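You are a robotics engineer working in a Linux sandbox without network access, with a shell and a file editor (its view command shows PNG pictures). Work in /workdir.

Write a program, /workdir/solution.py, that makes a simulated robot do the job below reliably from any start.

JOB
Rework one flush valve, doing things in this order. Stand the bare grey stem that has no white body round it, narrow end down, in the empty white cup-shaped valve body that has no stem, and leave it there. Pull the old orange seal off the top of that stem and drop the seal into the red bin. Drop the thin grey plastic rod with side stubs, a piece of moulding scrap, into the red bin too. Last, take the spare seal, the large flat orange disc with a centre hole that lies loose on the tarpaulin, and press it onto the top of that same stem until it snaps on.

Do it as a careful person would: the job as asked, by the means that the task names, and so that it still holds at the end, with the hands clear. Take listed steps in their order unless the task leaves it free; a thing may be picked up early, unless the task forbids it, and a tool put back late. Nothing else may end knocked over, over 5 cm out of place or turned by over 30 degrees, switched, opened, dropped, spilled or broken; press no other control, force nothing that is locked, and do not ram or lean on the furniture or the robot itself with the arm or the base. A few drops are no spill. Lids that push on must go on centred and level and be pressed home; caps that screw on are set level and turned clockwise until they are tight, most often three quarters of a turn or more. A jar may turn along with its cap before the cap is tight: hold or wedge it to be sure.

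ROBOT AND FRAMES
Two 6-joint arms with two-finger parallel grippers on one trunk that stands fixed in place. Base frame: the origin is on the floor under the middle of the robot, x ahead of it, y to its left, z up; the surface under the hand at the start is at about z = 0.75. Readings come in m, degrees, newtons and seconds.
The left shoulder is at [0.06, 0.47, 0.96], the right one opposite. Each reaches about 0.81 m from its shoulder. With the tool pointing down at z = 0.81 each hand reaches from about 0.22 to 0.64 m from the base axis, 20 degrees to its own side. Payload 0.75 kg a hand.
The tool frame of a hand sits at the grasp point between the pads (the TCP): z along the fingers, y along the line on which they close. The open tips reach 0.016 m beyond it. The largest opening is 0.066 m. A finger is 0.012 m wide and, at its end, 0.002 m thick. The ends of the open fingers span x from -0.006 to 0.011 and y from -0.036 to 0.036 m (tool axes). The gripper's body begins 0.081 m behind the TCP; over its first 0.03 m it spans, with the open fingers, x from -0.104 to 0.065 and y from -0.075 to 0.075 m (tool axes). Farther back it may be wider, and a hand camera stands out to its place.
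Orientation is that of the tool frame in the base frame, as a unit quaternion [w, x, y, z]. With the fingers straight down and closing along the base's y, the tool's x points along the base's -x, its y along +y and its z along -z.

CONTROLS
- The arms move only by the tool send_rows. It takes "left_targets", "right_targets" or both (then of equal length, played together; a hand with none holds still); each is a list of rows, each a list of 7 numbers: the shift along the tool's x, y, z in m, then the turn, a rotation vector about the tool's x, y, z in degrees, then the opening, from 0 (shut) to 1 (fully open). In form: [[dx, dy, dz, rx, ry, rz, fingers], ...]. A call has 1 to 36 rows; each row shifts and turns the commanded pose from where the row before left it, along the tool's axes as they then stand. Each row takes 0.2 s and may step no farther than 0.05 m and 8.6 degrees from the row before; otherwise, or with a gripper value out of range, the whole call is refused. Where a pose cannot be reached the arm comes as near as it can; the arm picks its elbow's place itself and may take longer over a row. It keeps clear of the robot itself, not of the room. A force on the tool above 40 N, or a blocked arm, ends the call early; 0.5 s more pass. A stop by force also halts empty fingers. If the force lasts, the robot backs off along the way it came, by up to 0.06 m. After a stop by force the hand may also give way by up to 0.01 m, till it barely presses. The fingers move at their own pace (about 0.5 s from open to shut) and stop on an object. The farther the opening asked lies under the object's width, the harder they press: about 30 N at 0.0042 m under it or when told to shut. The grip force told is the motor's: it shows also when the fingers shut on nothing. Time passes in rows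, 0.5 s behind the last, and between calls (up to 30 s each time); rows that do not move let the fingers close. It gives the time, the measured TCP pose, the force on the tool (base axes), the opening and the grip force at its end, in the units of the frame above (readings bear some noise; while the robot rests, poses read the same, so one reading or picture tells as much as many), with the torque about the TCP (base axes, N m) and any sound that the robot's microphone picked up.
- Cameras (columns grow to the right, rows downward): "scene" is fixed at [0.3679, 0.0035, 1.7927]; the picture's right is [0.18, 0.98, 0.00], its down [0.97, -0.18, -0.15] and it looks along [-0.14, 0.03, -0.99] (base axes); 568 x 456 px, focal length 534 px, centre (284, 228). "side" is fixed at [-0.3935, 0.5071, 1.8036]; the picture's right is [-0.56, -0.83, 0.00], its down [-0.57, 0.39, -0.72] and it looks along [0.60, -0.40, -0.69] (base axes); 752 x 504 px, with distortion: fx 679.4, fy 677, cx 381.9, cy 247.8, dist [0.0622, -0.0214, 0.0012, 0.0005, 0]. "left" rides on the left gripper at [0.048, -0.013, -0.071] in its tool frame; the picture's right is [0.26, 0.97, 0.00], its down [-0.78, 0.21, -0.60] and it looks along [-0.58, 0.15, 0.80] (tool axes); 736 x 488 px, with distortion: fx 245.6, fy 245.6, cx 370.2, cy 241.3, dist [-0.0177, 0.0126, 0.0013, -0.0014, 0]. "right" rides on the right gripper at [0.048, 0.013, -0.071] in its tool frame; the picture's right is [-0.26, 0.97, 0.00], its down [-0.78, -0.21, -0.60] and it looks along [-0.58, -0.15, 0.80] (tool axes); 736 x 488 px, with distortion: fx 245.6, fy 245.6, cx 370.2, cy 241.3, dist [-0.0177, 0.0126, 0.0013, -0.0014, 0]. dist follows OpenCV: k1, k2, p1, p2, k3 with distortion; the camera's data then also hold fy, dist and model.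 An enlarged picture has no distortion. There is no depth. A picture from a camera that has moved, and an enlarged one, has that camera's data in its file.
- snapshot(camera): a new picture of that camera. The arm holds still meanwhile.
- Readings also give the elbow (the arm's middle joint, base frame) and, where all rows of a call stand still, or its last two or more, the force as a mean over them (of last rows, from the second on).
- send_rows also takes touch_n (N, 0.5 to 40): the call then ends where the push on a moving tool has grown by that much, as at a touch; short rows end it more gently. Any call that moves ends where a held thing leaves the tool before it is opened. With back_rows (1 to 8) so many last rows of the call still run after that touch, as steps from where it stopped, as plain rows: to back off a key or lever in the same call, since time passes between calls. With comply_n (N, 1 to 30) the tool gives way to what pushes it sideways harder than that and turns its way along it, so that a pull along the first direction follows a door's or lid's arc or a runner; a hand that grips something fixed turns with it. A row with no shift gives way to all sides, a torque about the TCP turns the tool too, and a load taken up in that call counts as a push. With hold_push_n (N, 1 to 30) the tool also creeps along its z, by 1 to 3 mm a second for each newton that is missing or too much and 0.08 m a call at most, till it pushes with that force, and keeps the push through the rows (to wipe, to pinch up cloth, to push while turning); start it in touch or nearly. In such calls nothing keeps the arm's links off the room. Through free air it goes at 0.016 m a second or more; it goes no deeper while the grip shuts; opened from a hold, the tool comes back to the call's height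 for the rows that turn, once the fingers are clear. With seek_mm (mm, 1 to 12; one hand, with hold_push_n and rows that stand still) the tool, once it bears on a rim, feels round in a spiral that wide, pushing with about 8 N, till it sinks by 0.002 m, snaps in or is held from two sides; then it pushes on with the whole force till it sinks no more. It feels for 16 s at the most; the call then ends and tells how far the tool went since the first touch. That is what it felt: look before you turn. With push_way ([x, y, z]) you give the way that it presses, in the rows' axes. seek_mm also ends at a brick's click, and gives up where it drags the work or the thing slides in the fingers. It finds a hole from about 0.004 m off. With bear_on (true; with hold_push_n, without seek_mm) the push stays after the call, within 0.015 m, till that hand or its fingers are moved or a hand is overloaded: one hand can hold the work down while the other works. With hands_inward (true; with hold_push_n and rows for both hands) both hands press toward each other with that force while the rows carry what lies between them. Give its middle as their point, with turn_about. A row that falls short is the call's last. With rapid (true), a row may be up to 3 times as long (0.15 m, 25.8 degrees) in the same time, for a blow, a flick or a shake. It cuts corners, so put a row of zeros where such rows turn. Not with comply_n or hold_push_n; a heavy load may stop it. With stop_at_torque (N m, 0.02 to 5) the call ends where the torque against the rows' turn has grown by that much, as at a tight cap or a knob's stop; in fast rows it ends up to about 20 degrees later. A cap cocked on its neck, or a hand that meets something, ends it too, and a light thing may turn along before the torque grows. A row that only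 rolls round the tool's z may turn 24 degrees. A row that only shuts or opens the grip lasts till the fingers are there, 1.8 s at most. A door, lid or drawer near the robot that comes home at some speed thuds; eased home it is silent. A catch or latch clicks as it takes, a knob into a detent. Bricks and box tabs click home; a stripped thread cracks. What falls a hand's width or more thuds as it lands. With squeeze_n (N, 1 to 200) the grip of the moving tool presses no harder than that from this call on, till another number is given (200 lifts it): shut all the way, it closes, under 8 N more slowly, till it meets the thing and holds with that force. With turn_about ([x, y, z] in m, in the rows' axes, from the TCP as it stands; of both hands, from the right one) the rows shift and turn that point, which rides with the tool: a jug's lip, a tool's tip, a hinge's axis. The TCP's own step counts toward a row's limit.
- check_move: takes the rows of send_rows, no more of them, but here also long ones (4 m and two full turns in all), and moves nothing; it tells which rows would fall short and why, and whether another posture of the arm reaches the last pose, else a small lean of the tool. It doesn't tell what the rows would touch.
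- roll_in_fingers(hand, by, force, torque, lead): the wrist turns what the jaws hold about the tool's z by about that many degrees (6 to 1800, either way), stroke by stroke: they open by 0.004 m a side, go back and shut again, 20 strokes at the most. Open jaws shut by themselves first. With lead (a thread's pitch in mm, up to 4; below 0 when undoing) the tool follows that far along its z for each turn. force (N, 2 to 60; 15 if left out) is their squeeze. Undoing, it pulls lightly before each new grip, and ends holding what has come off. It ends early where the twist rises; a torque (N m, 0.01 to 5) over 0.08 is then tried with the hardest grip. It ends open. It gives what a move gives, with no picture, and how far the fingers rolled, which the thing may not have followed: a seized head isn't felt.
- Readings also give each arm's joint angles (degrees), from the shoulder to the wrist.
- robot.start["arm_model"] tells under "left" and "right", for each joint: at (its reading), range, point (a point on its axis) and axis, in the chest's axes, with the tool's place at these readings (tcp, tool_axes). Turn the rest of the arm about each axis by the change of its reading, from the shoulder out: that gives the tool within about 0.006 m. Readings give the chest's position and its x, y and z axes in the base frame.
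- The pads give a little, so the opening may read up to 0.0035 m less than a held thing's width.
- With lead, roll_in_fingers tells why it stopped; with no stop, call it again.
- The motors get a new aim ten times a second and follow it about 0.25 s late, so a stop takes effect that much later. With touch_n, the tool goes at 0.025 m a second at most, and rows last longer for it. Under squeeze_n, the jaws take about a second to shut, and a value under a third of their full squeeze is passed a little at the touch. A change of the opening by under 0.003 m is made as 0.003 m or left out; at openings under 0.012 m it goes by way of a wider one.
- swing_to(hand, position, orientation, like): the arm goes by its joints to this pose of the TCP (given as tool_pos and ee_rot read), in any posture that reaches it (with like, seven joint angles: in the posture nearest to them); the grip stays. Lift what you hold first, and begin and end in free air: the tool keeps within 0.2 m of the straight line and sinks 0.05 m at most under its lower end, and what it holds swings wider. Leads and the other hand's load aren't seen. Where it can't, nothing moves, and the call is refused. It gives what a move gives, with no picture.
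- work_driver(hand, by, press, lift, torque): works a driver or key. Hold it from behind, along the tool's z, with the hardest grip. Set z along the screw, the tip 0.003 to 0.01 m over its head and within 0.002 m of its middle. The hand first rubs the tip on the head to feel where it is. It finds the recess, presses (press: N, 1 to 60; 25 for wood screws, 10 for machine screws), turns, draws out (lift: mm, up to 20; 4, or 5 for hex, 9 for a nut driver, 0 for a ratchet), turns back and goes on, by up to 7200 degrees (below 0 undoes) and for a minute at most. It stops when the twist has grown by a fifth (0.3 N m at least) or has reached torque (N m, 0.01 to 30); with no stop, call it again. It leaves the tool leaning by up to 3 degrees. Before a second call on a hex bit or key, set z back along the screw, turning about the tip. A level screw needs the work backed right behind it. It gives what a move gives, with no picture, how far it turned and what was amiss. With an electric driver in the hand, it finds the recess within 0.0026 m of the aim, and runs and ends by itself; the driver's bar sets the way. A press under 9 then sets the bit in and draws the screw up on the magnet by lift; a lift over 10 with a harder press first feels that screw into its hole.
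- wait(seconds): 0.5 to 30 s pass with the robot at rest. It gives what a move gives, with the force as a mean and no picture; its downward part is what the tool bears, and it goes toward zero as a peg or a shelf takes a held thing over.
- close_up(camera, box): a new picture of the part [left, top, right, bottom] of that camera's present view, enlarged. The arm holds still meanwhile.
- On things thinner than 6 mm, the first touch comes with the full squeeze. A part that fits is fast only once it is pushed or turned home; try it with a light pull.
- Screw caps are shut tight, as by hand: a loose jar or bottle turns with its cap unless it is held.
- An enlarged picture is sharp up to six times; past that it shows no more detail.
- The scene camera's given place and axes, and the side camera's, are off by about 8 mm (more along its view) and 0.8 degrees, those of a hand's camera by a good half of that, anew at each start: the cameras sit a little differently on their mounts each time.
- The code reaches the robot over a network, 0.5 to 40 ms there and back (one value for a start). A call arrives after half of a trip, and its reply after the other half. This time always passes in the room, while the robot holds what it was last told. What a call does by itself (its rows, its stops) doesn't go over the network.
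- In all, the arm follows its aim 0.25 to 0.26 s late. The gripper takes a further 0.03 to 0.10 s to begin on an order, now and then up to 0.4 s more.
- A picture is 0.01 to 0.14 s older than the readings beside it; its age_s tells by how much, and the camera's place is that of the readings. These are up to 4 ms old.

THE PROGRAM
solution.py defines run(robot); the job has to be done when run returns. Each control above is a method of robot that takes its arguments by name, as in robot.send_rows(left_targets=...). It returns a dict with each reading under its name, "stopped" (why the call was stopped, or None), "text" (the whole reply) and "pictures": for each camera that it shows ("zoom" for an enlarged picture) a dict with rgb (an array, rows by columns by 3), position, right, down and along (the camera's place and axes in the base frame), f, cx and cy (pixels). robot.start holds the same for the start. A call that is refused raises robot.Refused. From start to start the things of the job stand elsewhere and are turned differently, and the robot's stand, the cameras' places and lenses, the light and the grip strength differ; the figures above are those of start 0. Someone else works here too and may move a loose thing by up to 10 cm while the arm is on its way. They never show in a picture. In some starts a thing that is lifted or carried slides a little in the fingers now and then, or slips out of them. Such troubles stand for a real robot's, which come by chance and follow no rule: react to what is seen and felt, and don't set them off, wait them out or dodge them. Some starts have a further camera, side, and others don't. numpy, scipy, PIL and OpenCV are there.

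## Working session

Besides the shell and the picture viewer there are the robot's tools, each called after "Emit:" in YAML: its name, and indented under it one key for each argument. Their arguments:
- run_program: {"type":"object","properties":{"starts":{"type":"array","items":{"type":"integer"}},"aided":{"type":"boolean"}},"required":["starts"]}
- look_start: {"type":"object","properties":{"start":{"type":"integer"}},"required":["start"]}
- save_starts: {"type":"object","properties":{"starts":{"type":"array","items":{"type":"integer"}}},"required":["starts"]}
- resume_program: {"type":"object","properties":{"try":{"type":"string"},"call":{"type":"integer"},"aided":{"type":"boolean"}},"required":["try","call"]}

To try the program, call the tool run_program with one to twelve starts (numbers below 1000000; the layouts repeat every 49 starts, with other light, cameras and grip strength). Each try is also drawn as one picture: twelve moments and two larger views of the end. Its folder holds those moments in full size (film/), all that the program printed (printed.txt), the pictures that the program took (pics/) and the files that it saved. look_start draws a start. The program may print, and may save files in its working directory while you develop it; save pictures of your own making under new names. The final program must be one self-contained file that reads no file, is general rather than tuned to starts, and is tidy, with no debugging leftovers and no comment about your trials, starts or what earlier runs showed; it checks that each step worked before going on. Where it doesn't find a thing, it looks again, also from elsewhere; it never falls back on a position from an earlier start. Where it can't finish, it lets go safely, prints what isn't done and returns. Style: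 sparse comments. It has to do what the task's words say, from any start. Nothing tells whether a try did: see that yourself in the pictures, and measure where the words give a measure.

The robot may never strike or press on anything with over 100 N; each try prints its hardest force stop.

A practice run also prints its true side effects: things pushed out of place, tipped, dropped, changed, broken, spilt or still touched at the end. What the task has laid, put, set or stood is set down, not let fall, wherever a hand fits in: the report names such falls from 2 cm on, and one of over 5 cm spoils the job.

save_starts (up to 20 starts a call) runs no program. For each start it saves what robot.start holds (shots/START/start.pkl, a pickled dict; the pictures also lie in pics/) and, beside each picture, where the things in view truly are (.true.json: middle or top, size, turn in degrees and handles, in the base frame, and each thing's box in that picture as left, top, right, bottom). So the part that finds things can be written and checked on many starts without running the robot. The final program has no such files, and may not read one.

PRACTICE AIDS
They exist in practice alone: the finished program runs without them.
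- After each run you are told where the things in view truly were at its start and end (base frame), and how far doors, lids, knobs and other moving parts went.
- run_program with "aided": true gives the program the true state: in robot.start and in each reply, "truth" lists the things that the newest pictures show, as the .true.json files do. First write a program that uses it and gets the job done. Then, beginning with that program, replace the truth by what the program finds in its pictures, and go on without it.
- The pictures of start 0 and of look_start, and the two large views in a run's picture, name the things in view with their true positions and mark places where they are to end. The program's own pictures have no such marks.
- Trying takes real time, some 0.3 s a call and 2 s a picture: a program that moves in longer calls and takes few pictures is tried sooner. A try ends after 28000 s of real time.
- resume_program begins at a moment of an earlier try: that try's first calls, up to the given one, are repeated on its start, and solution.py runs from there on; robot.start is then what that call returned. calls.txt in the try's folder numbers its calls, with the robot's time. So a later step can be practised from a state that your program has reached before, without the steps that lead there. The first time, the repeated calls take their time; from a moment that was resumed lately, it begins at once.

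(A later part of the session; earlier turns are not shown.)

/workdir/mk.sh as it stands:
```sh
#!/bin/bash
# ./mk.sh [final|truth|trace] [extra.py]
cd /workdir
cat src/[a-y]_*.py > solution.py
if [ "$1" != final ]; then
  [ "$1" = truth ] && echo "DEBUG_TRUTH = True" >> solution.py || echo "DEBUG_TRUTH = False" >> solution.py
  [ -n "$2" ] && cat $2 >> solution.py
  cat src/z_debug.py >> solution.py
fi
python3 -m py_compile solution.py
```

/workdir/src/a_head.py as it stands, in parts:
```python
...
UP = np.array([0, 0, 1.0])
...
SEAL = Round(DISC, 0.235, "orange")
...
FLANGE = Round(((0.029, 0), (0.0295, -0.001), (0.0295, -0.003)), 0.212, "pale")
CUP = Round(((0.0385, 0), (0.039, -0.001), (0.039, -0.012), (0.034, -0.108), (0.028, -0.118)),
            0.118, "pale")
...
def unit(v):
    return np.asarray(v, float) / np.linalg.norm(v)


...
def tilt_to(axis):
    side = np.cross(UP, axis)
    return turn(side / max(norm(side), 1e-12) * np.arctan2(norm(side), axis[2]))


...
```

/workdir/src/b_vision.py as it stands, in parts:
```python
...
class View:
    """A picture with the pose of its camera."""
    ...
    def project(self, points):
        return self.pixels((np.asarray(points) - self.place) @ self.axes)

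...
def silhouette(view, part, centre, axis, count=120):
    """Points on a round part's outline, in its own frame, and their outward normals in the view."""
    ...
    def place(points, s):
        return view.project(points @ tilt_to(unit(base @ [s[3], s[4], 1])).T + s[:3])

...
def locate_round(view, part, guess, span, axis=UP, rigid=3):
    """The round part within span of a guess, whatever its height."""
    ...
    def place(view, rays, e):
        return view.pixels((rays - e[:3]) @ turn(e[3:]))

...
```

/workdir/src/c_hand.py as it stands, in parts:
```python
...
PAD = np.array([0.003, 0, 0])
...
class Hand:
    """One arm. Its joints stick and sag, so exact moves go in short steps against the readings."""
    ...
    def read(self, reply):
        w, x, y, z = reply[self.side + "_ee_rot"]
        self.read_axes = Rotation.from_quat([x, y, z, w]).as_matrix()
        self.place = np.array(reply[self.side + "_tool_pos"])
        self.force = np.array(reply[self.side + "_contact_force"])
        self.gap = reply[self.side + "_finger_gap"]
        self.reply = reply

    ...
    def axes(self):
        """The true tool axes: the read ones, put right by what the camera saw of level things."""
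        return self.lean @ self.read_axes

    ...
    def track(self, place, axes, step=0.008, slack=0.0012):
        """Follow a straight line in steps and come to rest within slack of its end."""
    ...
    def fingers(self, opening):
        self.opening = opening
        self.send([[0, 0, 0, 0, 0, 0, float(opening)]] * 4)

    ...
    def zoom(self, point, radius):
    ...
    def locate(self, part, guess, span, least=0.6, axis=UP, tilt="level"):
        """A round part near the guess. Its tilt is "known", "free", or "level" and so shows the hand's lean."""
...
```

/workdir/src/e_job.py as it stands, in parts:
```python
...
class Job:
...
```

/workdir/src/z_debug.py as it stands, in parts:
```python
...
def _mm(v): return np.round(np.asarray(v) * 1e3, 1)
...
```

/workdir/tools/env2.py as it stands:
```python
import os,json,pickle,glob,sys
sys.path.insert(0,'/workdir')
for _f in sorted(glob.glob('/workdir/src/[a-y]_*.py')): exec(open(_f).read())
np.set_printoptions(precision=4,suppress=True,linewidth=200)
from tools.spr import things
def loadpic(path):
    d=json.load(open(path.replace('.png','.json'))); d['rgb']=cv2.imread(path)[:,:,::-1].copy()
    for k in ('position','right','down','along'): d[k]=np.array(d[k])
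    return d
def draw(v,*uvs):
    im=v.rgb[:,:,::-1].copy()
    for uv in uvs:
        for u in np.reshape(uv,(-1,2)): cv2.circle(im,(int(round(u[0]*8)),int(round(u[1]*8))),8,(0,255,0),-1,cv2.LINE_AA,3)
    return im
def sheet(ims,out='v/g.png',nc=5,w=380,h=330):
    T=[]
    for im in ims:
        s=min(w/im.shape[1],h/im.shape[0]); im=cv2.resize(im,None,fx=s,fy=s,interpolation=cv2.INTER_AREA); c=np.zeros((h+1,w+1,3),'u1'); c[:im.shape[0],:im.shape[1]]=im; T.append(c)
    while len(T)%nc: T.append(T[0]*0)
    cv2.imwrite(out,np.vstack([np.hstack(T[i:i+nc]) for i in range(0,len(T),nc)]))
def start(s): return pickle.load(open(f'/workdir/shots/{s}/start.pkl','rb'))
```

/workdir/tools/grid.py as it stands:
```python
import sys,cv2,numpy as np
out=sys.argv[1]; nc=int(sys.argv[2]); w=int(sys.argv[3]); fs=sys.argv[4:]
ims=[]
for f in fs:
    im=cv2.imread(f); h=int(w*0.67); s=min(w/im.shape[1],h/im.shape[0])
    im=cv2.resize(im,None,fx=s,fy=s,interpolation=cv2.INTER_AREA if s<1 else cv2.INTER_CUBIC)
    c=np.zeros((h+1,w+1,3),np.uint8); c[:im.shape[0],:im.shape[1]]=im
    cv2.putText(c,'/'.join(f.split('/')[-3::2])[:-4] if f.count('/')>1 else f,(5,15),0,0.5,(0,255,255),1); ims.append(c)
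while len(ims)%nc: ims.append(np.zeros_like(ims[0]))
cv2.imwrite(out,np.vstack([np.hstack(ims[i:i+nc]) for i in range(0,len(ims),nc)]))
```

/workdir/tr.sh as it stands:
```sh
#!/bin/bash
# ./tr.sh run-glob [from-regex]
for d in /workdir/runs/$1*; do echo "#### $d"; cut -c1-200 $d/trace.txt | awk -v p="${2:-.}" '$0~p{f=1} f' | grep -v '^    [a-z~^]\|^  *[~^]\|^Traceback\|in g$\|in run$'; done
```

View /workdir/v/g.png

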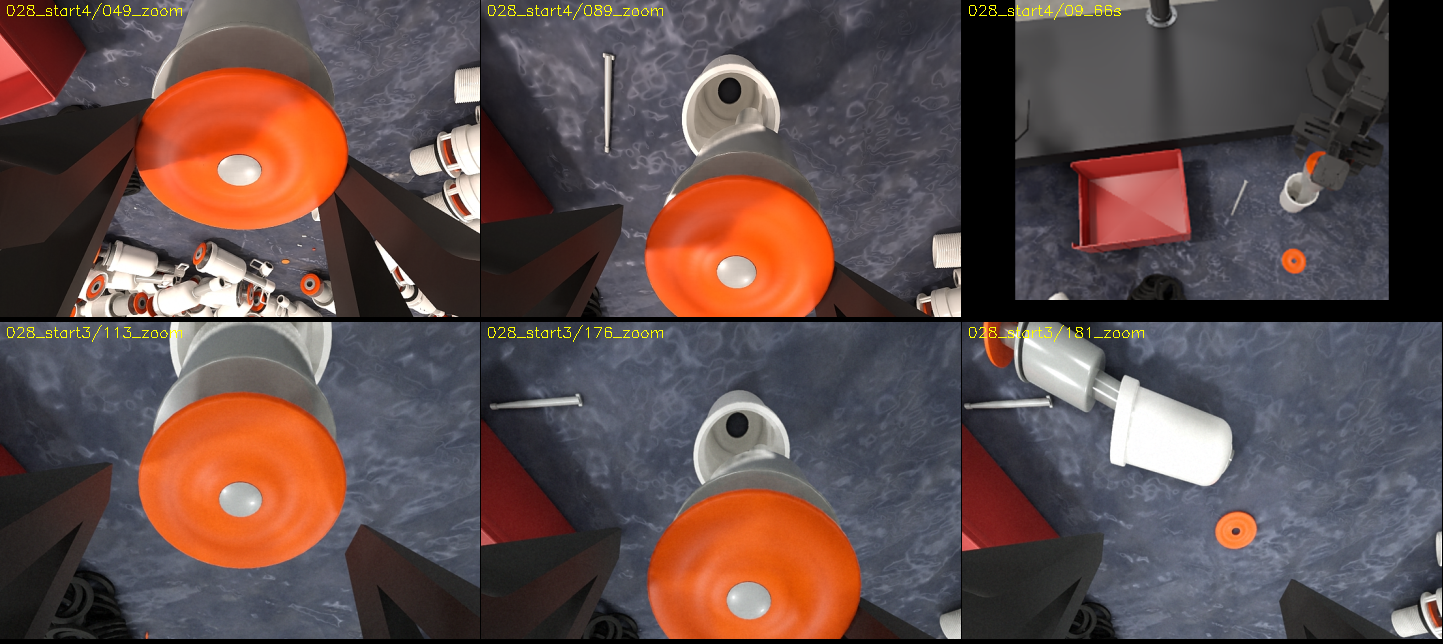

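```bash
cd /workdir && cat > /tmp/t.py <<'E'
exec(open('tools/t_peg.py').read().split("if __name__")[0])
for r,ps in (('028_start4',('049','089')),('028_start3',('176',))):
    mount=np.array([float(x) for x in [l for l in open(f'runs/{r}/trace.txt') if 'L mount' in l][-1].split('[')[1].split(']')[0].split()])
    M=np.array([[.26,.97,0],[-.78,.21,-.6],[-.58,.15,.8]]).T
    d=start(0); h=Hand.__new__(Hand); h.side='left'; h.read(d); M=h.read_axes.T@View(d['pictures']['left']).axes
    for p in ps:
        v=View(loadpic(f'runs/{r}/pics/{p}_zoom.png')); A=v.axes@M.T; tcp=v.place-A@mount
        f=locate_round(v,SEAL,tcp+A@PAD,.015,A@[0,0,-1.],0); print(r,p,A.T@(f.centre-tcp)*1e3,A.T@f.axis,f.fit)
E
python3 /tmp/t.py;  f(){ sed 's/spare\[[^]]*\].*//' | cut -c1-150; }; ./tr.sh 028_start8 'survey' | f | head -8; ./tr.sh 028_start8 'R swing' | f; ./tr.sh 028_start1 'bin_sprue done' | f | tail -5; grep -h -A3 'L fingers 0' runs/028_start[1268]/trace.txt | grep 'L fingers 0 \|pop' | cut -c1-30 | tr '\n' ';'
```

```text
028_start4 049 [ 2.668   0.0675 -1.1435] [-0.1712 -0.0071 -0.9853] 0.8583333333333333
028_start4 089 [0.4187 4.9484 6.661 ] [-0.0211 -0.1067 -0.9941] 0.7083333333333334
028_start3 176 [ 5.8562  8.4219 -2.0261] [ 0.0163 -0.1573 -0.9874] 0.6833333333333333
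#### /workdir/runs/028_start8
  12.8 L survey stem[0.5384 0.0758 0.985 ] cup[0.4595 0.216  0.868 ] bin[ 0.4283 -0.1737  0.75  ] 
  16.0 L locate CUP [0.4577 0.2083 0.8629] d [-1.8 -7.7 -5.1] n [ 1.8 -0.5] fit 0.67
  18.5 L track [0.3226 0.2941 1.06  ] err [-1.2  0.4  0.6] off [ 2.4 -2.7 -0.4] F [-6.4  6.4 -7.4]
  18.5 L locate CUP NONE [0.4577 0.2083 0.8629]
Trouble: the cup has moved
         truth stem[0.53, 0.08, 0.869]/0 cup[0.45, 0.22, 0.809]/0 old[0.53, 0.08, 0.985]/0 
  21.5 L survey bin[ 0.4281 -0.1736  0.75  ] 
#### /workdir/runs/028_start8
 131.2 R swing [0.3159 0.0418 0.9748] [63.5, 21.1, 0.0, 114.1, 0.2, -36.5, 0.2]
 132.1 R locate SEAL_FROM_BELOW [0.4217 0.1557 0.9944] d [ 38.2 -19.4   8.8] n [ 4.7 -3.6] fit 0.64
 136.7 R track [0.3844 0.0911 0.9639] err [0.5 0.5 0.6] off [3.8 2.3 9.3] F [ -9.9 -14.7   3.6]
 136.7 R locate SEAL_FROM_BELOW [0.4132 0.1535 0.9901] d [-8.6 -2.2 -4.3] n [-1.  -0.2] fit 0.82
 138.4 R track [0.3887 0.1103 0.952 ] err [ 1.3 -1.2 -2.3] off [-0.5  4.8 11.1] F [ -7.7 -16.3   4.1]
 138.4 R locate SEAL_FROM_BELOW [0.4121 0.1537 0.9903] d [-1.1  0.2  0.2] n [0.4 0.4] fit 0.62
 140.1 R track [0.3936 0.1209 0.9487] err [-0.6  1.3 -0.8] off [ 0.5  3.  10.9] F [-10.1 -16.7   3.2]
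 143.8 R track [0.4103 0.1505 0.9385] err [-0.5  0.7 -0.8] off [ 1.   3.1 11.3] F [-10.6 -19.7   3.2]
 145.3 R fingers 0 0.052 [0.41   0.1516 0.9376] F [ -8.9 -15.7   4.3]
         truth stem[0.387, 0.173, 0.869]/1 cup[0.384, 0.175, 0.809]/0 old[0.389, 0.172, 0.985]/1 
 146.1 L locate SEAL [0.3897 0.1728 0.9862] d [ 6.1 -2.3  0.6] n [ 1.3 -0.4] fit 0.99
 148.8 L track [0.3855 0.1767 1.036 ] err [0.7 1.3 1.1] off [-2.1  1.  -5.9] F [ 0.6 -1.9  6.1]
 148.8 L locate SEAL [0.3891 0.1733 0.9859] d [-0.6  0.4 -0.3] n [-0.7 -0.3] fit 0.96
 150.8 L track [0.3879 0.1744 1.013 ] err [0.1 0.7 0.2] off [-4.3 -0.3 -6.4] F [ 2.2 -0.5  6.7]
 150.8 L locate SEAL [0.3884 0.1737 0.9858] d [-0.8  0.5 -0.2] n [-0.2 -0.2] fit 0.88
 156.8 L track [0.3906 0.1717 0.9863] err [-0.6  0.4 -0.7] off [0.8 1.7 6.1] F [-4.9  4.  -4.5]
 158.3 L fingers 0 0.0548 [0.3905 0.1725 0.9859] F [-4.7  3.6  0.2]
 159.5 R   TEXT heard: pop
Trouble: the old seal does not come off
 312.2 L track [0.506  0.2739 1.04  ] err [ 0.5 -0.7  5.6] off [-0.1  1.5 12.1] F [ -6.1   2.7 -10.7]
         truth stem[0.353, 0.273, 0.869]/0 cup[0.353, 0.272, 0.809]/0 old[0.305, -0.063, 0.756]/0 
 312.2 L locate SEAL [0.5063 0.2733 1.0314] d [ 1.3 -0.2  0.6] n [-1.5  0.5] fit 0.93
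 314.3 L locate FLANGE NONE [0.3572 0.27   0.9647]
Trouble: the stem is not where it was
  32.9 L fingers 0 0.054 [0.43;  79.7 L fingers 0 0.0543 [0.3; 139.7 L fingers 0 0.0543 [0.3; 144.5 L   TEXT heard: pop; 144.5 R   TEXT heard: pop; 188.2 L fingers 0 0.056 [0.39; 247.7 L fingers 0 0.0053 [0.2; 301.0 L fingers 0 0.0566 [0.5;  29.9 L fingers 0 0.0544 [0.4;  76.9 L fingers 0 0.0544 [0.3; 150.9 L fingers 0 0.0548 [0.4; 154.2 L   TEXT heard: pop; 154.2 R   TEXT heard: pop; 200.7 L fingers 0 0.0559 [0.4; 274.6 L fingers 0 0.0048 [0.2; 333.0 L fingers 0 0.0562 [0.5;  33.5 L fingers 0 0.054 [0.42;  83.8 L fingers 0 0.0542 [0.3; 134.3 L fingers 0 0.0542 [0.3; 138.3 L   TEXT heard: pop; 138.3 R   TEXT heard: pop; 183.3 L fingers 0 0.0557 [0.3; 233.9 L fingers 0 0.005 [0.34; 285.7 L fingers 0 0.0564 [0.5;  42.5 L fingers 0 0.0548 [0.5;  98.6 L fingers 0 0.0548 [0.4; 158.3 L fingers 0 0.0548 [0.3; 159.5 R   TEXT heard: pop;
```

```bash
cd /workdir && cat runs/028_start4/state_prepare.txt > /tmp/x.py; cat >> /tmp/x.py <<'E'
def run(robot):
    job = Job(robot); h = job.left
    h.read(robot.wait(seconds=.5)); h.aim = h.place + [-.001, .0002, -.0036]; h.aim_axes = h.read_axes; h.opening = 0
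    h.lean = tilt_to(unit([-.055, -.09, 1])).T
    def see(tag):
        f = h.locate(SEAL, h.place + h.axes @ PAD, .012, .3, UP, "free")
        print(tag, _mm(h.place), h.force, f and _mm(h.axes.T @ (f.centre - h.place)), f and (h.axes.T @ f.axis))
        return f
    see("held"); h.fingers(1); see("open")
    h.track(h.place + .005 * UP, h.axes, .005, .002); see("up5")
    p = h.place.copy()
    for k in range(4):
        h.track(p - .004 * (k + 1) * UP, h.axes, .005, .002); see(f"down{k}")
    h.track(p, h.axes, .005, .002); f = see("up")
    c = p - .005 * UP
    for sq in (8, 12, 16, 22):
        f = see("before"); h.track(f.centre - h.axes @ PAD, h.axes, .005, .001)
        h.opening = 0; h.read(robot.send_rows(left_targets=[[0] * 7] * 6, squeeze_n=sq)); print("squeeze", sq, h.gap, h.reply["left_grasp_force"]); see("held")
        h.fingers(1); see("open")
E
./mk.sh truth /tmp/x.py
```

```text
(no output)
```

Emit:
resume_program:
  try: "028_start4"
  call: 67

```text
start 4: the program ran to its end; ended at 95 s after 52 calls; force stops 0; side effects: none; picture: runs/029_start4/film.png
truly, at the start (base frame, m): pull-out valve stem middle [0.43, 0.13, 0.869], turned -90.0 degrees; take-apart flush valve middle [0.35, 0.27, 0.809], turned -90.0 degrees; orange seal middle [0.43, 0.13, 0.985], turned -90.0 degrees; reject bin middle [0.32, -0.12, 0.812], turned 0.0 degrees; plastic sprue middle [0.327, 0.143, 0.753], turned -32.0 degrees; rubber washer middle [0.527, -0.063, 0.79], turned 25.0 degrees; rubber washer middle [0.507, -0.086, 0.778], turned 122.0 degrees; rubber washer middle [0.514, -0.092, 0.778], turned 87.0 degrees; rubber washer middle [0.538, -0.055, 0.789], turned 144.0 degrees; rubber washer middle [0.521, -0.102,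 0.779], turned 82.0 degrees; rubber washer middle [0.527, -0.111, 0.779], turned -179.0 degrees; rubber washer middle [0.536, -0.123, 0.778], turned -121.0 degrees; rubber washer middle [0.589, -0.084, 0.806], turned -51.0 degrees; rubber washer middle [0.548, -0.133, 0.776], turned -64.0 degrees; rubber washer middle [0.562, -0.089, 0.774], turned -118.0 degrees; rubber washer middle [0.562, -0.051, 0.753], turned -99.0 degrees
truly, at the end (base frame, m): pull-out valve stem middle [0.351, 0.275, 0.869], turned -80.0 degrees; take-apart flush valve middle [0.351, 0.274, 0.809], turned -91.0 degrees; orange seal middle [0.351, 0.275, 0.985], turned -80.0 degrees; reject bin middle [0.32, -0.12, 0.812], turned 0.0 degrees; plastic sprue middle [0.327, 0.143, 0.753], turned -32.0 degrees; spare seal middle [0.5, 0.25, 0.752], turned -90.0 degrees; rubber washer middle [0.538, -0.055, 0.789], turned 144.0 degrees; rubber washer middle [0.527, -0.063, 0.79], turned 25.0 degrees; torn rubber washer middle [0.622, 0.537, 0.786], turned 17.0 degrees; valve base middle [0.622, 0.534, 0.785], turned 17.0 degrees; finished flush valve middle [0.428, 0.677, 0.809], turned -170.0 degrees; valve stem middle [0.423, 0.671, 0.807], slid to 0.0015 (shut 0.0, open -0.032); rubber washer middle [0.507, -0.086, 0.778], turned 122.0 degrees
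truly, parts that move: valve stem slides from 0 (shut) to -32 (open) mm: 1.5 at the start, 1.5 to 1.5 on the way, 1.5 at the end
open [358.6 275.  985.8] [ 2.4 -2.3 -2. ] [2.1 1.5 0.9] [-0.1787  0.009  -0.9839]
```

```bash
cd /workdir; ./tr.sh 029 | grep -v 'locate\|track'| cut -c1-160; python3 tools/grid.py v/g.png 4 360 $(ls runs/029_start4/pics/*zoom.png | tail -20 | head -8)
```

```text
#### /workdir/runs/029_start4
held [358.1 272.7 984.4] [-4.2  4.7 -2.8] [ 2.8  0.1 -1. ] [-0.1794 -0.0017 -0.9838]
  62.2 L fingers 1 0.066 [0.3571 0.2718 0.9841] F [-2.7  0.5  1.3]
open [357.1 271.8 984.1] [-2.7  0.5  1.3] [ 2.9  5.  -1. ] [-0.1744  0.008  -0.9846]
up5 [356.8 272.7 988.2] [-5.2  4.  -4.6] [2.8 3.9 3.3] [-0.1639  0.009  -0.9864]
down0 [358.  270.9 986. ] [ 1.6 -0.8  7. ] [4.2 4.5 0.5] [-0.1752  0.0078 -0.9845]
down1 [356.3 272.4 980.1] [ 1.7 -2.7  8.8] [ 1.3  4.1 -5. ] [-0.1765  0.009  -0.9843]
down2 [356.6 272.9 977.4] [ 2.2 -2.4  8.4] [ 0.5  3.7 -7.8] [-0.1762  0.0079 -0.9843]
down3 [357.3 272.8 973. ] [ 0.5 -3.1  8.3] [  0.6   3.4 -12.2] [-0.1767  0.0078 -0.9842]
up [357.6 272.4 987.6] [ 2.3 -1.1 -7.3] [3.3 3.6 2.6] [-0.1655  0.0078 -0.9862]
before [357.6 272.4 987.6] [ 2.3 -1.1 -7.3] [3.4 3.6 2.6] [-0.1662  0.0073 -0.9861]
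squeeze 8 0.0544 9.1
held [359.9 275.2 984.6] [10.1 -8.7  1.6] [ 4.   0.1 -0.6] [-0.1778  0.0064 -0.984 ]
  80.8 L fingers 1 0.0655 [0.3596 0.2752 0.9845] F [10.  -9.   1.9]
open [359.6 275.2 984.5] [10.  -9.   1.9] [ 3.5  0.  -0.5] [-0.1772  0.0041 -0.9842]
before [359.6 275.2 984.5] [10.  -9.   1.9] [ 3.4  0.  -0.5] [-0.1767  0.0037 -0.9842]
squeeze 12 0.0544 9.6
held [359.2 275.9 984.4] [ 6.6 -4.7 -0.4] [ 3.1  0.  -0.5] [-0.1767  0.0069 -0.9842]
  85.6 L fingers 1 0.0655 [0.3592 0.2761 0.9844] F [ 7.2 -6.9  1.5]
open [359.2 276.1 984.4] [ 7.2 -6.9  1.5] [ 2.8 -0.9 -0.4] [-0.1789  0.0038 -0.9839]
before [359.2 276.1 984.4] [ 7.2 -6.9  1.5] [ 2.8 -0.9 -0.4] [-0.1781  0.0034 -0.984 ]
squeeze 16 0.0546 16.3
held [358.3 275.3 984.9] [ 5.6 -5.1 -0.1] [ 2.4  0.  -0.2] [-0.1759  0.0066 -0.9844]
  90.4 L fingers 1 0.0655 [0.3582 0.2753 0.9851] F [ 4.6 -3.5 -2.2]
open [358.2 275.3 985.1] [ 4.6 -3.5 -2.2] [2.2 0.1 0.2] [-0.1765  0.0056 -0.9843]
before [358.2 275.3 985.1] [ 4.6 -3.5 -2.2] [2.2 0.1 0.2] [-0.1761  0.006  -0.9844]
squeeze 22 0.0548 19.9
held [358.6 275.2 985.6] [-0.1  0.5  0.6] [2.3 0.1 0.4] [-0.1769  0.0044 -0.9842]
  95.0 L fingers 1 0.0658 [0.3586 0.275  0.9858] F [ 2.4 -2.3 -2. ]
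open [358.6 275.  985.8] [ 2.4 -2.3 -2. ] [2.1 1.5 0.9] [-0.1787  0.009  -0.9839]
```

```bash
cd /workdir && cat > /tmp/t.py <<'E'
exec(open('tools/env2.py').read())
ims=[]
p1=sorted(glob.glob('runs/028_start1/pics/*zoom.png'))[-1]; p8=sorted(glob.glob('runs/028_start8/pics/*zoom.png'))
for p,part,g,span in ((p1,FLANGE,[.3572,.27,.9647],.04),(p8[4],CUP,[.4577,.2083,.8629],.04),(p8[5],CUP,[.4577,.2083,.8629],.012),(p8[5],CUP,[.4577,.2083,.8629],.04)):
    v=View(loadpic(p)); f=locate_round(v,part,np.array(g),span); print(p,f)
    if f is None: ims.append(draw(v)); continue
    pts,_=silhouette(v,part,f.centre,f.axis,60)
    ims.append(draw(v,v.project(pts@tilt_to(f.axis).T+f.centre)))
sheet(ims,nc=2,w=600,h=400)
E
python3 /tmp/t.py; grep -h "CUP" runs/028_start8/trace.txt | cut -c1-120
```

```text
runs/028_start1/pics/412_zoom.png namespace(centre=array([0.3585, 0.2842, 0.9872]), axis=array([-0.0573, -0.0694,  0.9959]), fit=np.float64(0.18333333333333332))
runs/028_start8/pics/016_zoom.png namespace(centre=array([0.4519, 0.2148, 0.8619]), axis=array([ 0.0344, -0.0303,  0.9989]), fit=np.float64(0.6833333333333333))
runs/028_start8/pics/021_zoom.png namespace(centre=array([0.4472, 0.2194, 0.8651]), axis=array([ 0.0043, -0.0027,  1.    ]), fit=np.float64(0.5916666666666667))
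runs/028_start8/pics/021_zoom.png namespace(centre=array([0.4472, 0.2194, 0.8651]), axis=array([ 0.0041, -0.0026,  1.    ]), fit=np.float64(0.6))
  16.0 L locate CUP [0.4577 0.2083 0.8629] d [-1.8 -7.7 -5.1] n [ 1.8 -0.5] fit 0.67
  18.5 L locate CUP NONE [0.4577 0.2083 0.8629]
  24.8 L locate CUP [0.4626 0.2031 0.8651] d [  3.1 -12.8  -2.9] n [ 0.8 -0.8] fit 0.72
  27.7 L locate CUP [0.4538 0.212  0.861 ] d [-8.9  8.9 -4.1] n [-1.5  1.3] fit 0.60
  50.1 L locate CUP [0.4476 0.205  0.8627] d [-6.2 -7.   1.8] n [-1.3  0.4] fit 0.47
  85.4 L locate CUP [0.4394 0.2233 0.8691] d [ 1.3 -0.6  0.7] n [0. 0.] fit 0.53
 125.6 L locate CUP [0.3853 0.1761 0.8686] d [ 1.7  1.  -0.1] n [0. 0.] fit 0.43
```

View /workdir/v/g.png

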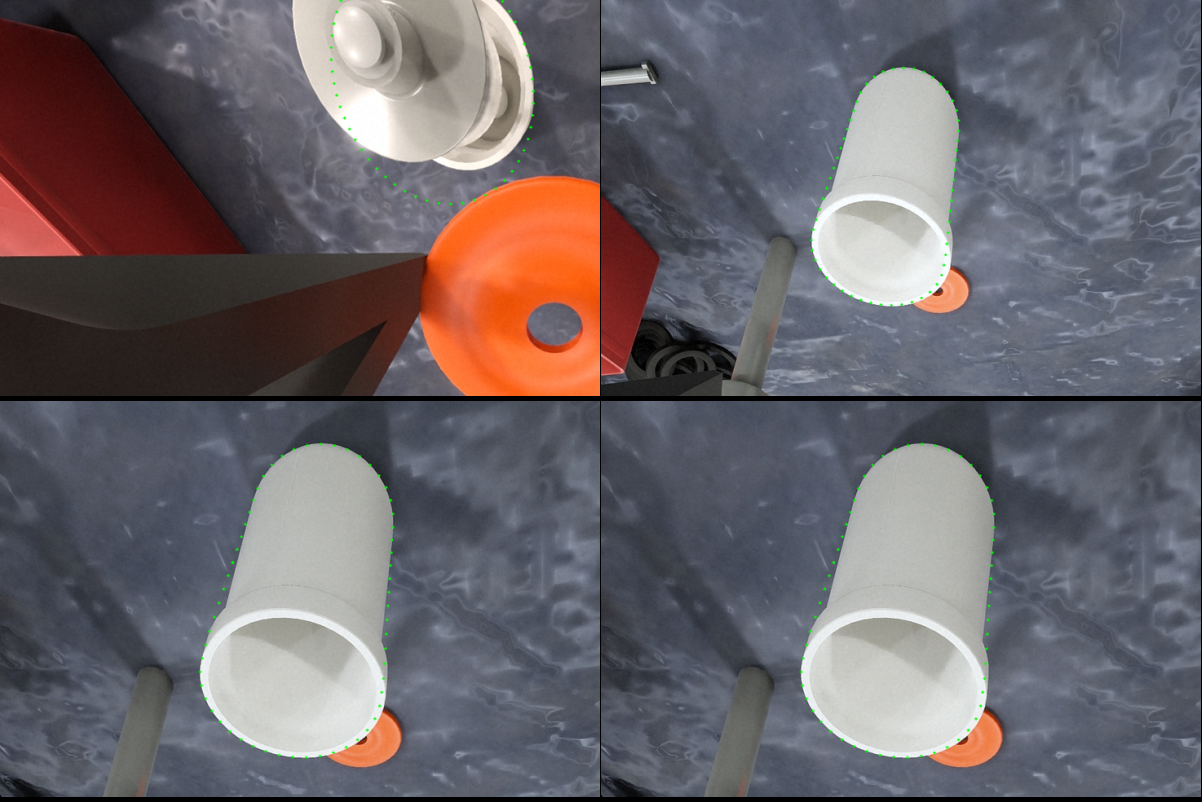

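```bash
cd /workdir && cat mk.sh && wc -l src/*.py && cat src/a_head.py src/b_vision.py
```

```text
#!/bin/bash
# ./mk.sh [final|truth|trace] [extra.py]
cd /workdir
cat src/[a-y]_*.py > solution.py
if [ "$1" != final ]; then
  [ "$1" = truth ] && echo "DEBUG_TRUTH = True" >> solution.py || echo "DEBUG_TRUTH = False" >> solution.py
  [ -n "$2" ] && cat $2 >> solution.py
  cat src/z_debug.py >> solution.py
fi
python3 -m py_compile solution.py
   62 src/a_head.py
  325 src/b_vision.py
  201 src/c_hand.py
  139 src/d_plan.py
  461 src/e_job.py
   99 src/z_debug.py
 1287 total
"""Rework one flush valve: stem into its body, old seal and sprue into the bin, spare seal on."""
from collections import namedtuple
from itertools import product
from types import SimpleNamespace

import cv2
import numpy as np
from scipy.ndimage import map_coordinates
from scipy.optimize import least_squares
from scipy.spatial.transform import Rotation

UP = np.array([0, 0, 1.0])
FLAT = np.array([1, 1, 0.0])
TABLE = 0.75
BENCH = ((0.16, -0.42), (0.76, 0.50))

# Round parts: outline as (radius, height) about a centre, that centre's height, and colour.
Round = namedtuple("Round", "outline height paint")
DISC = ((0.0283, 0.00175), (0.029, 0.0009), (0.029, -0.0009), (0.0283, -0.00175))
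SEAL = Round(DISC, 0.235, "orange")
SEAL_FROM_BELOW = Round(DISC, 0.235, "red")
SPARE = Round(DISC, 0.002, "orange")
FLANGE = Round(((0.029, 0), (0.0295, -0.001), (0.0295, -0.003)), 0.212, "pale")
CUP = Round(((0.0385, 0), (0.039, -0.001), (0.039, -0.012), (0.034, -0.108), (0.028, -0.118)),
            0.118, "pale")
SEAL_THICKNESS, PEG_RADIUS = 0.0035, 0.006
SPRUE_LENGTH, SPRUE_RADIUS = 0.099, 0.003
BIN_SIZE = np.array([0.20, 0.26, 0.125])


class Trouble(Exception):
    """A step did not go as it should."""


def norm(v):
    return float(np.linalg.norm(v))


def unit(v):
    return np.asarray(v, float) / np.linalg.norm(v)


def turn(rotvec):
    return Rotation.from_rotvec(rotvec).as_matrix()


def rotvec(matrix):
    return Rotation.from_matrix(matrix).as_rotvec()


def bearing(angle):
    return np.array([np.cos(angle), np.sin(angle), 0])


def tilt_to(axis):
    side = np.cross(UP, axis)
    return turn(side / max(norm(side), 1e-12) * np.arctan2(norm(side), axis[2]))


def degrees_between(a, b):
    return np.degrees(np.arccos(np.clip(unit(a) @ unit(b), -1, 1)))


# ---------------------------------------------------------------- seeing

def blur(image, sigma):
    return cv2.GaussianBlur(image, (0, 0), sigma)


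def sample(image, uv):
    return map_coordinates(image, [uv[..., 1], uv[..., 0]], order=1, mode="nearest")


def peaks(score, count, spacing):
    score = score.copy()
    for _ in range(count):
        i, j = np.unravel_index(score.argmax(), score.shape)
        yield i, j, score[i, j]
        score[max(0, i - spacing):i + spacing, max(0, j - spacing):j + spacing] = -9


def edges(image, uv, normal, reach):
    """The steepest rise along each normal, to a fraction of a pixel, and its height."""
    offsets = np.arange(-reach, reach + 0.1, 0.25)
    line = uv[:, None] + offsets[None, :, None] * normal[:, None]
    rise = sample(image, line + normal[:, None]) - sample(image, line - normal[:, None])
    best = rise.argmax(1)
    i, j = np.arange(len(best)), np.clip(best, 2, len(offsets) - 3)
    a, b, c = rise[i, j - 2], rise[i, j], rise[i, j + 2]
    shift = offsets[j] + 0.5 * np.clip((a - c) / np.minimum(2 * (a - 2 * b + c), -1e-9), -1, 1)
    return uv + shift[:, None] * normal, b * (j == best)


class View:
    """A picture with the pose of its camera."""

    def __init__(self, picture, axes=None, place=None):
        self.rgb = picture["rgb"]
        self.size = np.array(self.rgb.shape[1::-1])
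        given = np.column_stack([picture["right"], picture["down"], picture["along"]])
        self.axes = given if axes is None else axes
        self.place = np.array(picture["position"], float) if place is None else place
        self.focal = np.array([picture["f"], picture.get("fy", picture["f"])])
        self.middle = np.array([picture["cx"], picture["cy"]])
        self.dist = picture.get("dist")

    def pixels(self, rays):
        xy = rays[..., :2] / np.maximum(rays[..., 2:], 1e-3)
        if self.dist is not None:
            k1, k2, p1, p2, k3 = self.dist
            x, y = xy[..., 0], xy[..., 1]
            r = np.minimum(x * x + y * y, 4)
            xy = np.stack([x * k + 2 * p1 * x * y + p2 * (r + 2 * x * x),
                           y * k + p1 * (r + 2 * y * y) + 2 * p2 * x * y], -1)
        return xy * self.focal + self.middle

    def project(self, points):
        return self.pixels((np.asarray(points) - self.place) @ self.axes)

    def inside(self, uv, margin=0):
        return ((uv > margin) & (uv < self.size - 1 - margin)).all(-1)

    def scale(self, point):
        return self.focal[0] / max((point - self.place) @ self.axes[:, 2], 0.03)

    def paint(self, name):
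        r, g, b = cv2.split(self.rgb.astype("f4"))
        if name == "pale":
            return np.minimum(np.minimum(r, g), b) / 255
        amount = {"red": r - g, "orange": np.minimum(r - b, 4 * (g - b)),
                  "crimson": r - g - 2 * np.maximum(g - b - 0.05 * r, 0)}[name]
        return np.clip(amount / (r + 40), 0, 1)

    def plan(self, image, z, area, cell):
        """The image laid flat on the plane at height z: values, where seen, and the points."""
        (x0, y0), (x1, y1) = area
        x, y = np.meshgrid(np.arange(x0, x1, cell), np.arange(y0, y1, cell), indexing="ij")
        points = np.stack([x, y, np.full_like(x, z)], -1)
        uv = self.project(points)
        smooth = blur(image, np.clip(0.4 * cell * self.scale(points.mean((0, 1))), 0.3, 3))
        return sample(smooth, uv), self.inside(uv), points


def around(point, radius):
    return point[:2] - radius, point[:2] + radius


def silhouette(view, part, centre, axis, count=120):
    """Points on a round part's outline, in its own frame, and their outward normals in the view."""
    a = np.linspace(0, 2 * np.pi, 180, endpoint=False)
    points = np.concatenate([np.c_[r * np.cos(a), r * np.sin(a), 0 * a + z] for r, z in part.outline])
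    uv = view.project(points @ tilt_to(axis).T + centre)
    hull = cv2.convexHull(uv.astype("f4"), returnPoints=False)[:, 0]
    hull = np.r_[hull, hull[0]]
    sides = np.diff(uv[hull], axis=0)
    lengths = np.linalg.norm(sides, axis=1) + 1e-9
    ends = np.cumsum(lengths)
    along = (np.arange(count) + 0.5) / count * ends[-1]
    i = np.searchsorted(ends, along)
    w = ((ends[i] - along) / lengths[i])[:, None]
    return (points[hull[i]] * w + points[hull[i + 1]] * (1 - w),
            np.c_[sides[i, 1], -sides[i, 0]] / lengths[i, None])


def fit_round(view, image, part, centre, axis=UP, rigid=0):
    """Centre and axis of a round part from its outline; fit is the share of the outline found.

    The axis is kept as given for the first rigid of the five passes."""
    base, state = tilt_to(axis), np.r_[centre, 0, 0]

    def place(points, s):
        return view.project(points @ tilt_to(unit(base @ [s[3], s[4], 1])).T + s[:3])

    widest = np.clip(0.004 * view.scale(centre), 3, 14)
    for k, reach in enumerate([*np.geomspace(widest, 2.5, 4), 2.5]):
        points, out = silhouette(view, part, state[:3], unit(base @ [state[3], state[4], 1]))
        found, rise = edges(image, place(points, state), -out, reach)
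        ok = (rise > 0.04) & view.inside(found, 3)
        if ok.sum() < 25:
            return None
        free = np.array([1, 1, 1, k >= rigid, k >= rigid])
        result = least_squares(
            lambda s: np.r_[((place(points[ok], s * free) - found[ok]) * out[ok]).sum(1), s[3:] * 3],
            state, x_scale=[1e-3] * 3 + [0.02] * 2, loss="cauchy", f_scale=max(0.5, reach / 6),
            max_nfev=25)
        state = result.x * free
    return SimpleNamespace(centre=state[:3], axis=unit(base @ [state[3], state[4], 1]),
                           fit=(abs(result.fun[:-2]) < 1).sum() / len(points))


def locate_round(view, part, guess, span, axis=UP, rigid=3):
    """The round part within span of a guess, whatever its height."""
    image = view.paint(part.paint)
    distance, radius = norm(guess - view.place), part.outline[1][0]
    ray = unit(guess - view.place)
    across = unit(np.cross(view.axes[:, 1], ray))
    steps = np.arange(-span, span + 1e-9, radius / 10)
    depths = min(0.18 * distance, span) * np.linspace(-1, 1, 7)
    shifts = np.stack(np.meshgrid(steps, steps, depths), -1)
    shifts = shifts.reshape(-1, 3) @ np.array([across, np.cross(ray, across), ray])
    points, out = silhouette(view, part, guess, axis, 32)
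    width = max(1.5, 0.1 * radius * view.scale(guess))
    soft = blur(image, width / 2)
    uv = view.project((points @ tilt_to(axis).T + guess)[None] + shifts[:, None])
    step = np.clip(sample(soft, uv - width * out) - sample(soft, uv + width * out), -0.2, 0.2)
    score = (step * view.inside(uv)).mean(1).reshape(-1, len(depths))
    starts = shifts.reshape(-1, len(depths), 3)[score.argmax(0), np.arange(len(depths))]
    starts, sharp, fits = starts[np.argsort(-score.max(0))], blur(image, 1), []
    for shift in (*starts, 0):
        found = fit_round(view, sharp, part, guess + shift, axis, rigid)
        if found and norm(found.centre - guess) < 1.5 * span + 0.005:
            fits.append(found)
            if found.fit > 0.8:
                break
    return max(fits, key=lambda found: found.fit, default=None)


def find_round(view, part, area):
    """The best upright round part at its proper height anywhere in the area, or None."""
    cell, radius, image = 0.002, part.outline[1][0], view.paint(part.paint)
    flat, seen, points = view.plan(image, TABLE + part.height, area, cell)
    slope = np.gradient(blur(flat, 1))
    size = np.hypot(*slope) + 0.02
    x, y = np.mgrid[-26:27, -26:27] * cell
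    r = np.hypot(x, y) + 1e-9
    ring = np.exp(-0.5 * ((r - radius) / cell) ** 2)
    score = sum(cv2.filter2D((g * seen / size).astype("f4"), -1, -ring * k / r / ring.sum(),
                             borderType=cv2.BORDER_CONSTANT) for g, k in zip(slope, (x, y)))
    best, sharp = None, blur(image, 0.8)
    for i, j, value in peaks(score, 6, 12):
        fits = [fit_round(view, sharp, part, points[i, j], rigid=k) for k in (5, 2) if value > 0.2]
        fits = [f for f in fits if f and f.fit > 0.6 and degrees_between(f.axis, UP) < 12]
        if not fits:
            continue
        found = max(fits, key=lambda f: f.fit)
        ray = found.centre - view.place
        if abs(found.centre[2] - points[i, j, 2]) > 0.02 + 0.05 * norm(ray):
            continue
        if part.paint == "orange":
            a = np.linspace(0, 2 * np.pi, 24)
            face = found.centre + 0.013 * np.c_[np.cos(a), np.sin(a), 0 * a]
            if np.median(sample(image, view.project(face))) < 0.3:
                continue
        found.centre = view.place + ray * (points[i, j, 2] - view.place[2]) / ray[2]
        found.rank = found.fit + value
        if found.rank > (best.rank if best else 1.15):
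            best = found
    return best


def find_peg(seal, z):
    """The centre of the peg's rim at height z, as seen through the hole of the seal above it."""
    view, a = seal.view, np.linspace(0, 2 * np.pi, 72, endpoint=False)
    out = np.c_[np.cos(a), np.sin(a), 0 * a]
    image = np.log(blur(view.paint("pale"), 0.8) + 0.05)

    def support(centres):
        rays = centres[:, None] + PEG_RADIUS * out - view.place
        seen = True
        for face in (-0.5, 0.5):
            hole = seal.centre + face * SEAL_THICKNESS * seal.axis - view.place
            through = rays * (hole @ seal.axis / (rays @ seal.axis))[..., None]
            seen = seen & (np.linalg.norm(through - hole, axis=-1) < PEG_RADIUS - 0.0003)
        inner, outer = (sample(image, view.project(view.place + rays + d * out)) for d in (-0.00025, 0.00025))
        return (np.tanh((inner - outer) / 0.5) * seen).sum(1)

    best = seal.centre * FLAT + z * UP
    for span, step in ((0.008, 0.00025), (0.0005, 0.00005)):
        x, y = np.mgrid[-span:span + 1e-9:step, -span:span + 1e-9:step].reshape(2, -1)
        centres = best + np.c_[x, y, 0 * x]
        score = support(centres)
        best = centres[score.argmax()]
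    return best if score.max() > 8 else None


def find_sprue(view, area, z=TABLE + SPRUE_RADIUS, shortest=0.085):
    """The thin pale rod on the plane at height z: its centre, direction and seen length."""
    cell = 0.001
    flat, seen, points = view.plan(view.paint("pale"), z, area, cell)
    ridge = cv2.morphologyEx(np.log(flat + 0.04), cv2.MORPH_TOPHAT,
                             cv2.getStructuringElement(cv2.MORPH_ELLIPSE, (17, 17)))
    best, red = None, view.paint("red")
    for level in (0.3, 0.4, 0.5, 0.65, 0.8):
        count, labels, stats, _ = cv2.connectedComponentsWithStats(((ridge > level) & seen).astype("u1"))
        for k in range(1, count):
            if not 150 < stats[k, cv2.CC_STAT_AREA] < 1100:
                continue
            blob = labels == k
            middle = points[blob].mean(0)
            along, across, _ = np.linalg.svd(points[blob] - middle, full_matrices=False)[2]
            s, t = (points[blob] - middle) @ along, (points[blob] - middle) @ across
            length = np.ptp(s)
            if not shortest < length < 0.116 or t.std() > 0.0032:
                continue
            centre = middle + along * (s.max() + s.min()) / 2
            line = centre + np.linspace(-0.4, 0.4, 20)[:, None] * length * along
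            on, left, right = (sample(flat, ((line + d * across)[:, :2] - area[0])[:, ::-1] / cell)
                               for d in (0, 0.009, -0.009))
            contrast = np.percentile(np.log((on + 0.04) / (np.maximum(left, right) + 0.04)), 25)
            rank = contrast - 10 * abs(length - SPRUE_LENGTH) - abs(contrast / 2 - level) / 4
            grey = np.median(sample(red, view.project(line))) < 0.12
            if grey and np.median(on) > 0.25 and contrast > 0.3 and rank > (best.rank if best else 0):
                best = SimpleNamespace(centre=centre, axis=along, length=length, rank=rank)
    return best


def bin_corners(centre, yaw):
    shape = [(x * w, y * w, z) for x, y in product((-0.5, 0.5), repeat=2) for z, w in ((0, 0.94), (1, 0.99))]
    return (shape * BIN_SIZE) @ turn(yaw * UP).T + [centre[0], centre[1], TABLE]


def find_bin(view):
    red = cv2.morphologyEx((view.paint("crimson") > 0.3).astype("u1"), cv2.MORPH_OPEN, np.ones((3, 3)))
    flat, seen, points = view.plan(red.astype("f4"), TABLE + 0.06, BENCH, 0.005)
    share = cv2.boxFilter((flat * seen).astype("f4"), -1, (41, 41), borderType=cv2.BORDER_CONSTANT)
    i, j, value = next(peaks(share, 1, 1))
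    if value < 0.4:
        return None
    count, labels, stats, _ = cv2.connectedComponentsWithStats(red)
    near = np.zeros_like(red)
    cv2.fillConvexPoly(near, cv2.convexHull(view.project(bin_corners(points[i, j], 0)).astype("i4")), 1)
    parts = [k for k in np.unique(labels[near > 0]) if k and stats[k, cv2.CC_STAT_AREA] > 60]
    outline = cv2.convexHull(np.argwhere(np.isin(labels, parts))[:, ::-1].astype("f4"))[:, 0]
    ways = np.array([bearing(a)[:2] for a in np.linspace(0, 2 * np.pi, 72, endpoint=False)]).T
    extent = (outline @ ways).max(0)
    whole = view.inside(outline[(outline @ ways).argmax(0)], 2)

    def misfit(s):
        return ((view.project(bin_corners(s, s[2])) @ ways).max(0) - extent)[whole]

    tolerance = 0.004 * view.scale(points[i, j])
    result = min((least_squares(misfit, [*points[i, j, :2], yaw], x_scale=[0.01, 0.01, 0.1],
                                loss="cauchy", f_scale=tolerance) for yaw in np.arange(4) * np.pi / 4),
                 key=lambda r: r.cost)
    fit = (abs(result.fun) < 2 * tolerance).sum() / len(whole)
    return SimpleNamespace(centre=np.r_[result.x[:2], TABLE], yaw=result.x[2], fit=fit) if fit > 0.5 else None


def fingertip_outline(gap):
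    points, tangents = [], []
    for side in (-1, 1):
        y = side * gap / 2
        corners = np.array([[0.0130, y + side * 0.01065, -0.006], [0.0084, y + side * 0.0013, 0.016],
                            [0.0084, y, 0.016], [-0.0018, y, 0.016],
                            [-0.0091, y + side * 0.00195, -0.006]])
        for a, b, count in ((0, 1, 14), (2, 3, 10), (3, 4, 14)):
            for w in np.linspace(0.12, 0.88, count):
                points.append(corners[a] * (1 - w) + corners[b] * w)
                tangents.append(side * unit(corners[b] - corners[a]))
    return np.array(points), np.array(tangents)


def fit_mount(views, gaps):
    """A hand camera's true pose in the tool frame, from where it sees the fingertips."""
    shots = []
    for view, gap in zip(views, gaps):
        points, tangents = fingertip_outline(gap)
        way = view.project(points + 1e-4 * tangents) - view.project(points)
        normals = np.c_[-way[:, 1], way[:, 0]] / np.linalg.norm(way, axis=1)[:, None]
        shots.append((view, (points - view.place) @ view.axes, normals,
                      np.log(view.rgb.max(2).astype("f4") + 12)))
    shifts = np.mgrid[-14:14.1:0.8, -12:12.1:0.8, -26:26:2].reshape(3, -1).T / 1000
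    score = 0
    for view, rays, normals, image in shots:
        uv, soft = view.pixels(rays[None, ::2] - shifts[:, None]), blur(image, 2.5)
        step = sample(soft, uv + 4 * normals[::2]) - sample(soft, uv - 4 * normals[::2])
        score = score + np.clip(step, -0.3, 0.3).mean(1)
    error = np.r_[shifts[score.argmax()], 0, 0, 0]
    spread = np.array([0.006, 0.006, 0.012, 0.009, 0.009, 0.009])

    def place(view, rays, e):
        return view.pixels((rays - e[:3]) @ turn(e[3:]))

    for reach in (10, 6, 3):
        found = [edges(blur(image, 1), place(view, rays, error), normals, reach)
                 for view, rays, normals, image in shots]
        result = least_squares(
            lambda e: np.concatenate([((place(view, rays, e) - uv) * normals).sum(1)[rise > 0.1]
                                      for (view, rays, normals, _), (uv, rise) in zip(shots, found)]
                                     + [e / spread]),
            error, x_scale=1e-3, loss="soft_l1", f_scale=0.7)
        error = result.x
    view = views[0]
    return SimpleNamespace(axes=view.axes @ turn(error[3:]), place=view.place + view.axes @ error[:3],
                           fit=(abs(result.fun[:-6]) < 1).sum() / sum(len(shot[1]) for shot in shots))
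```

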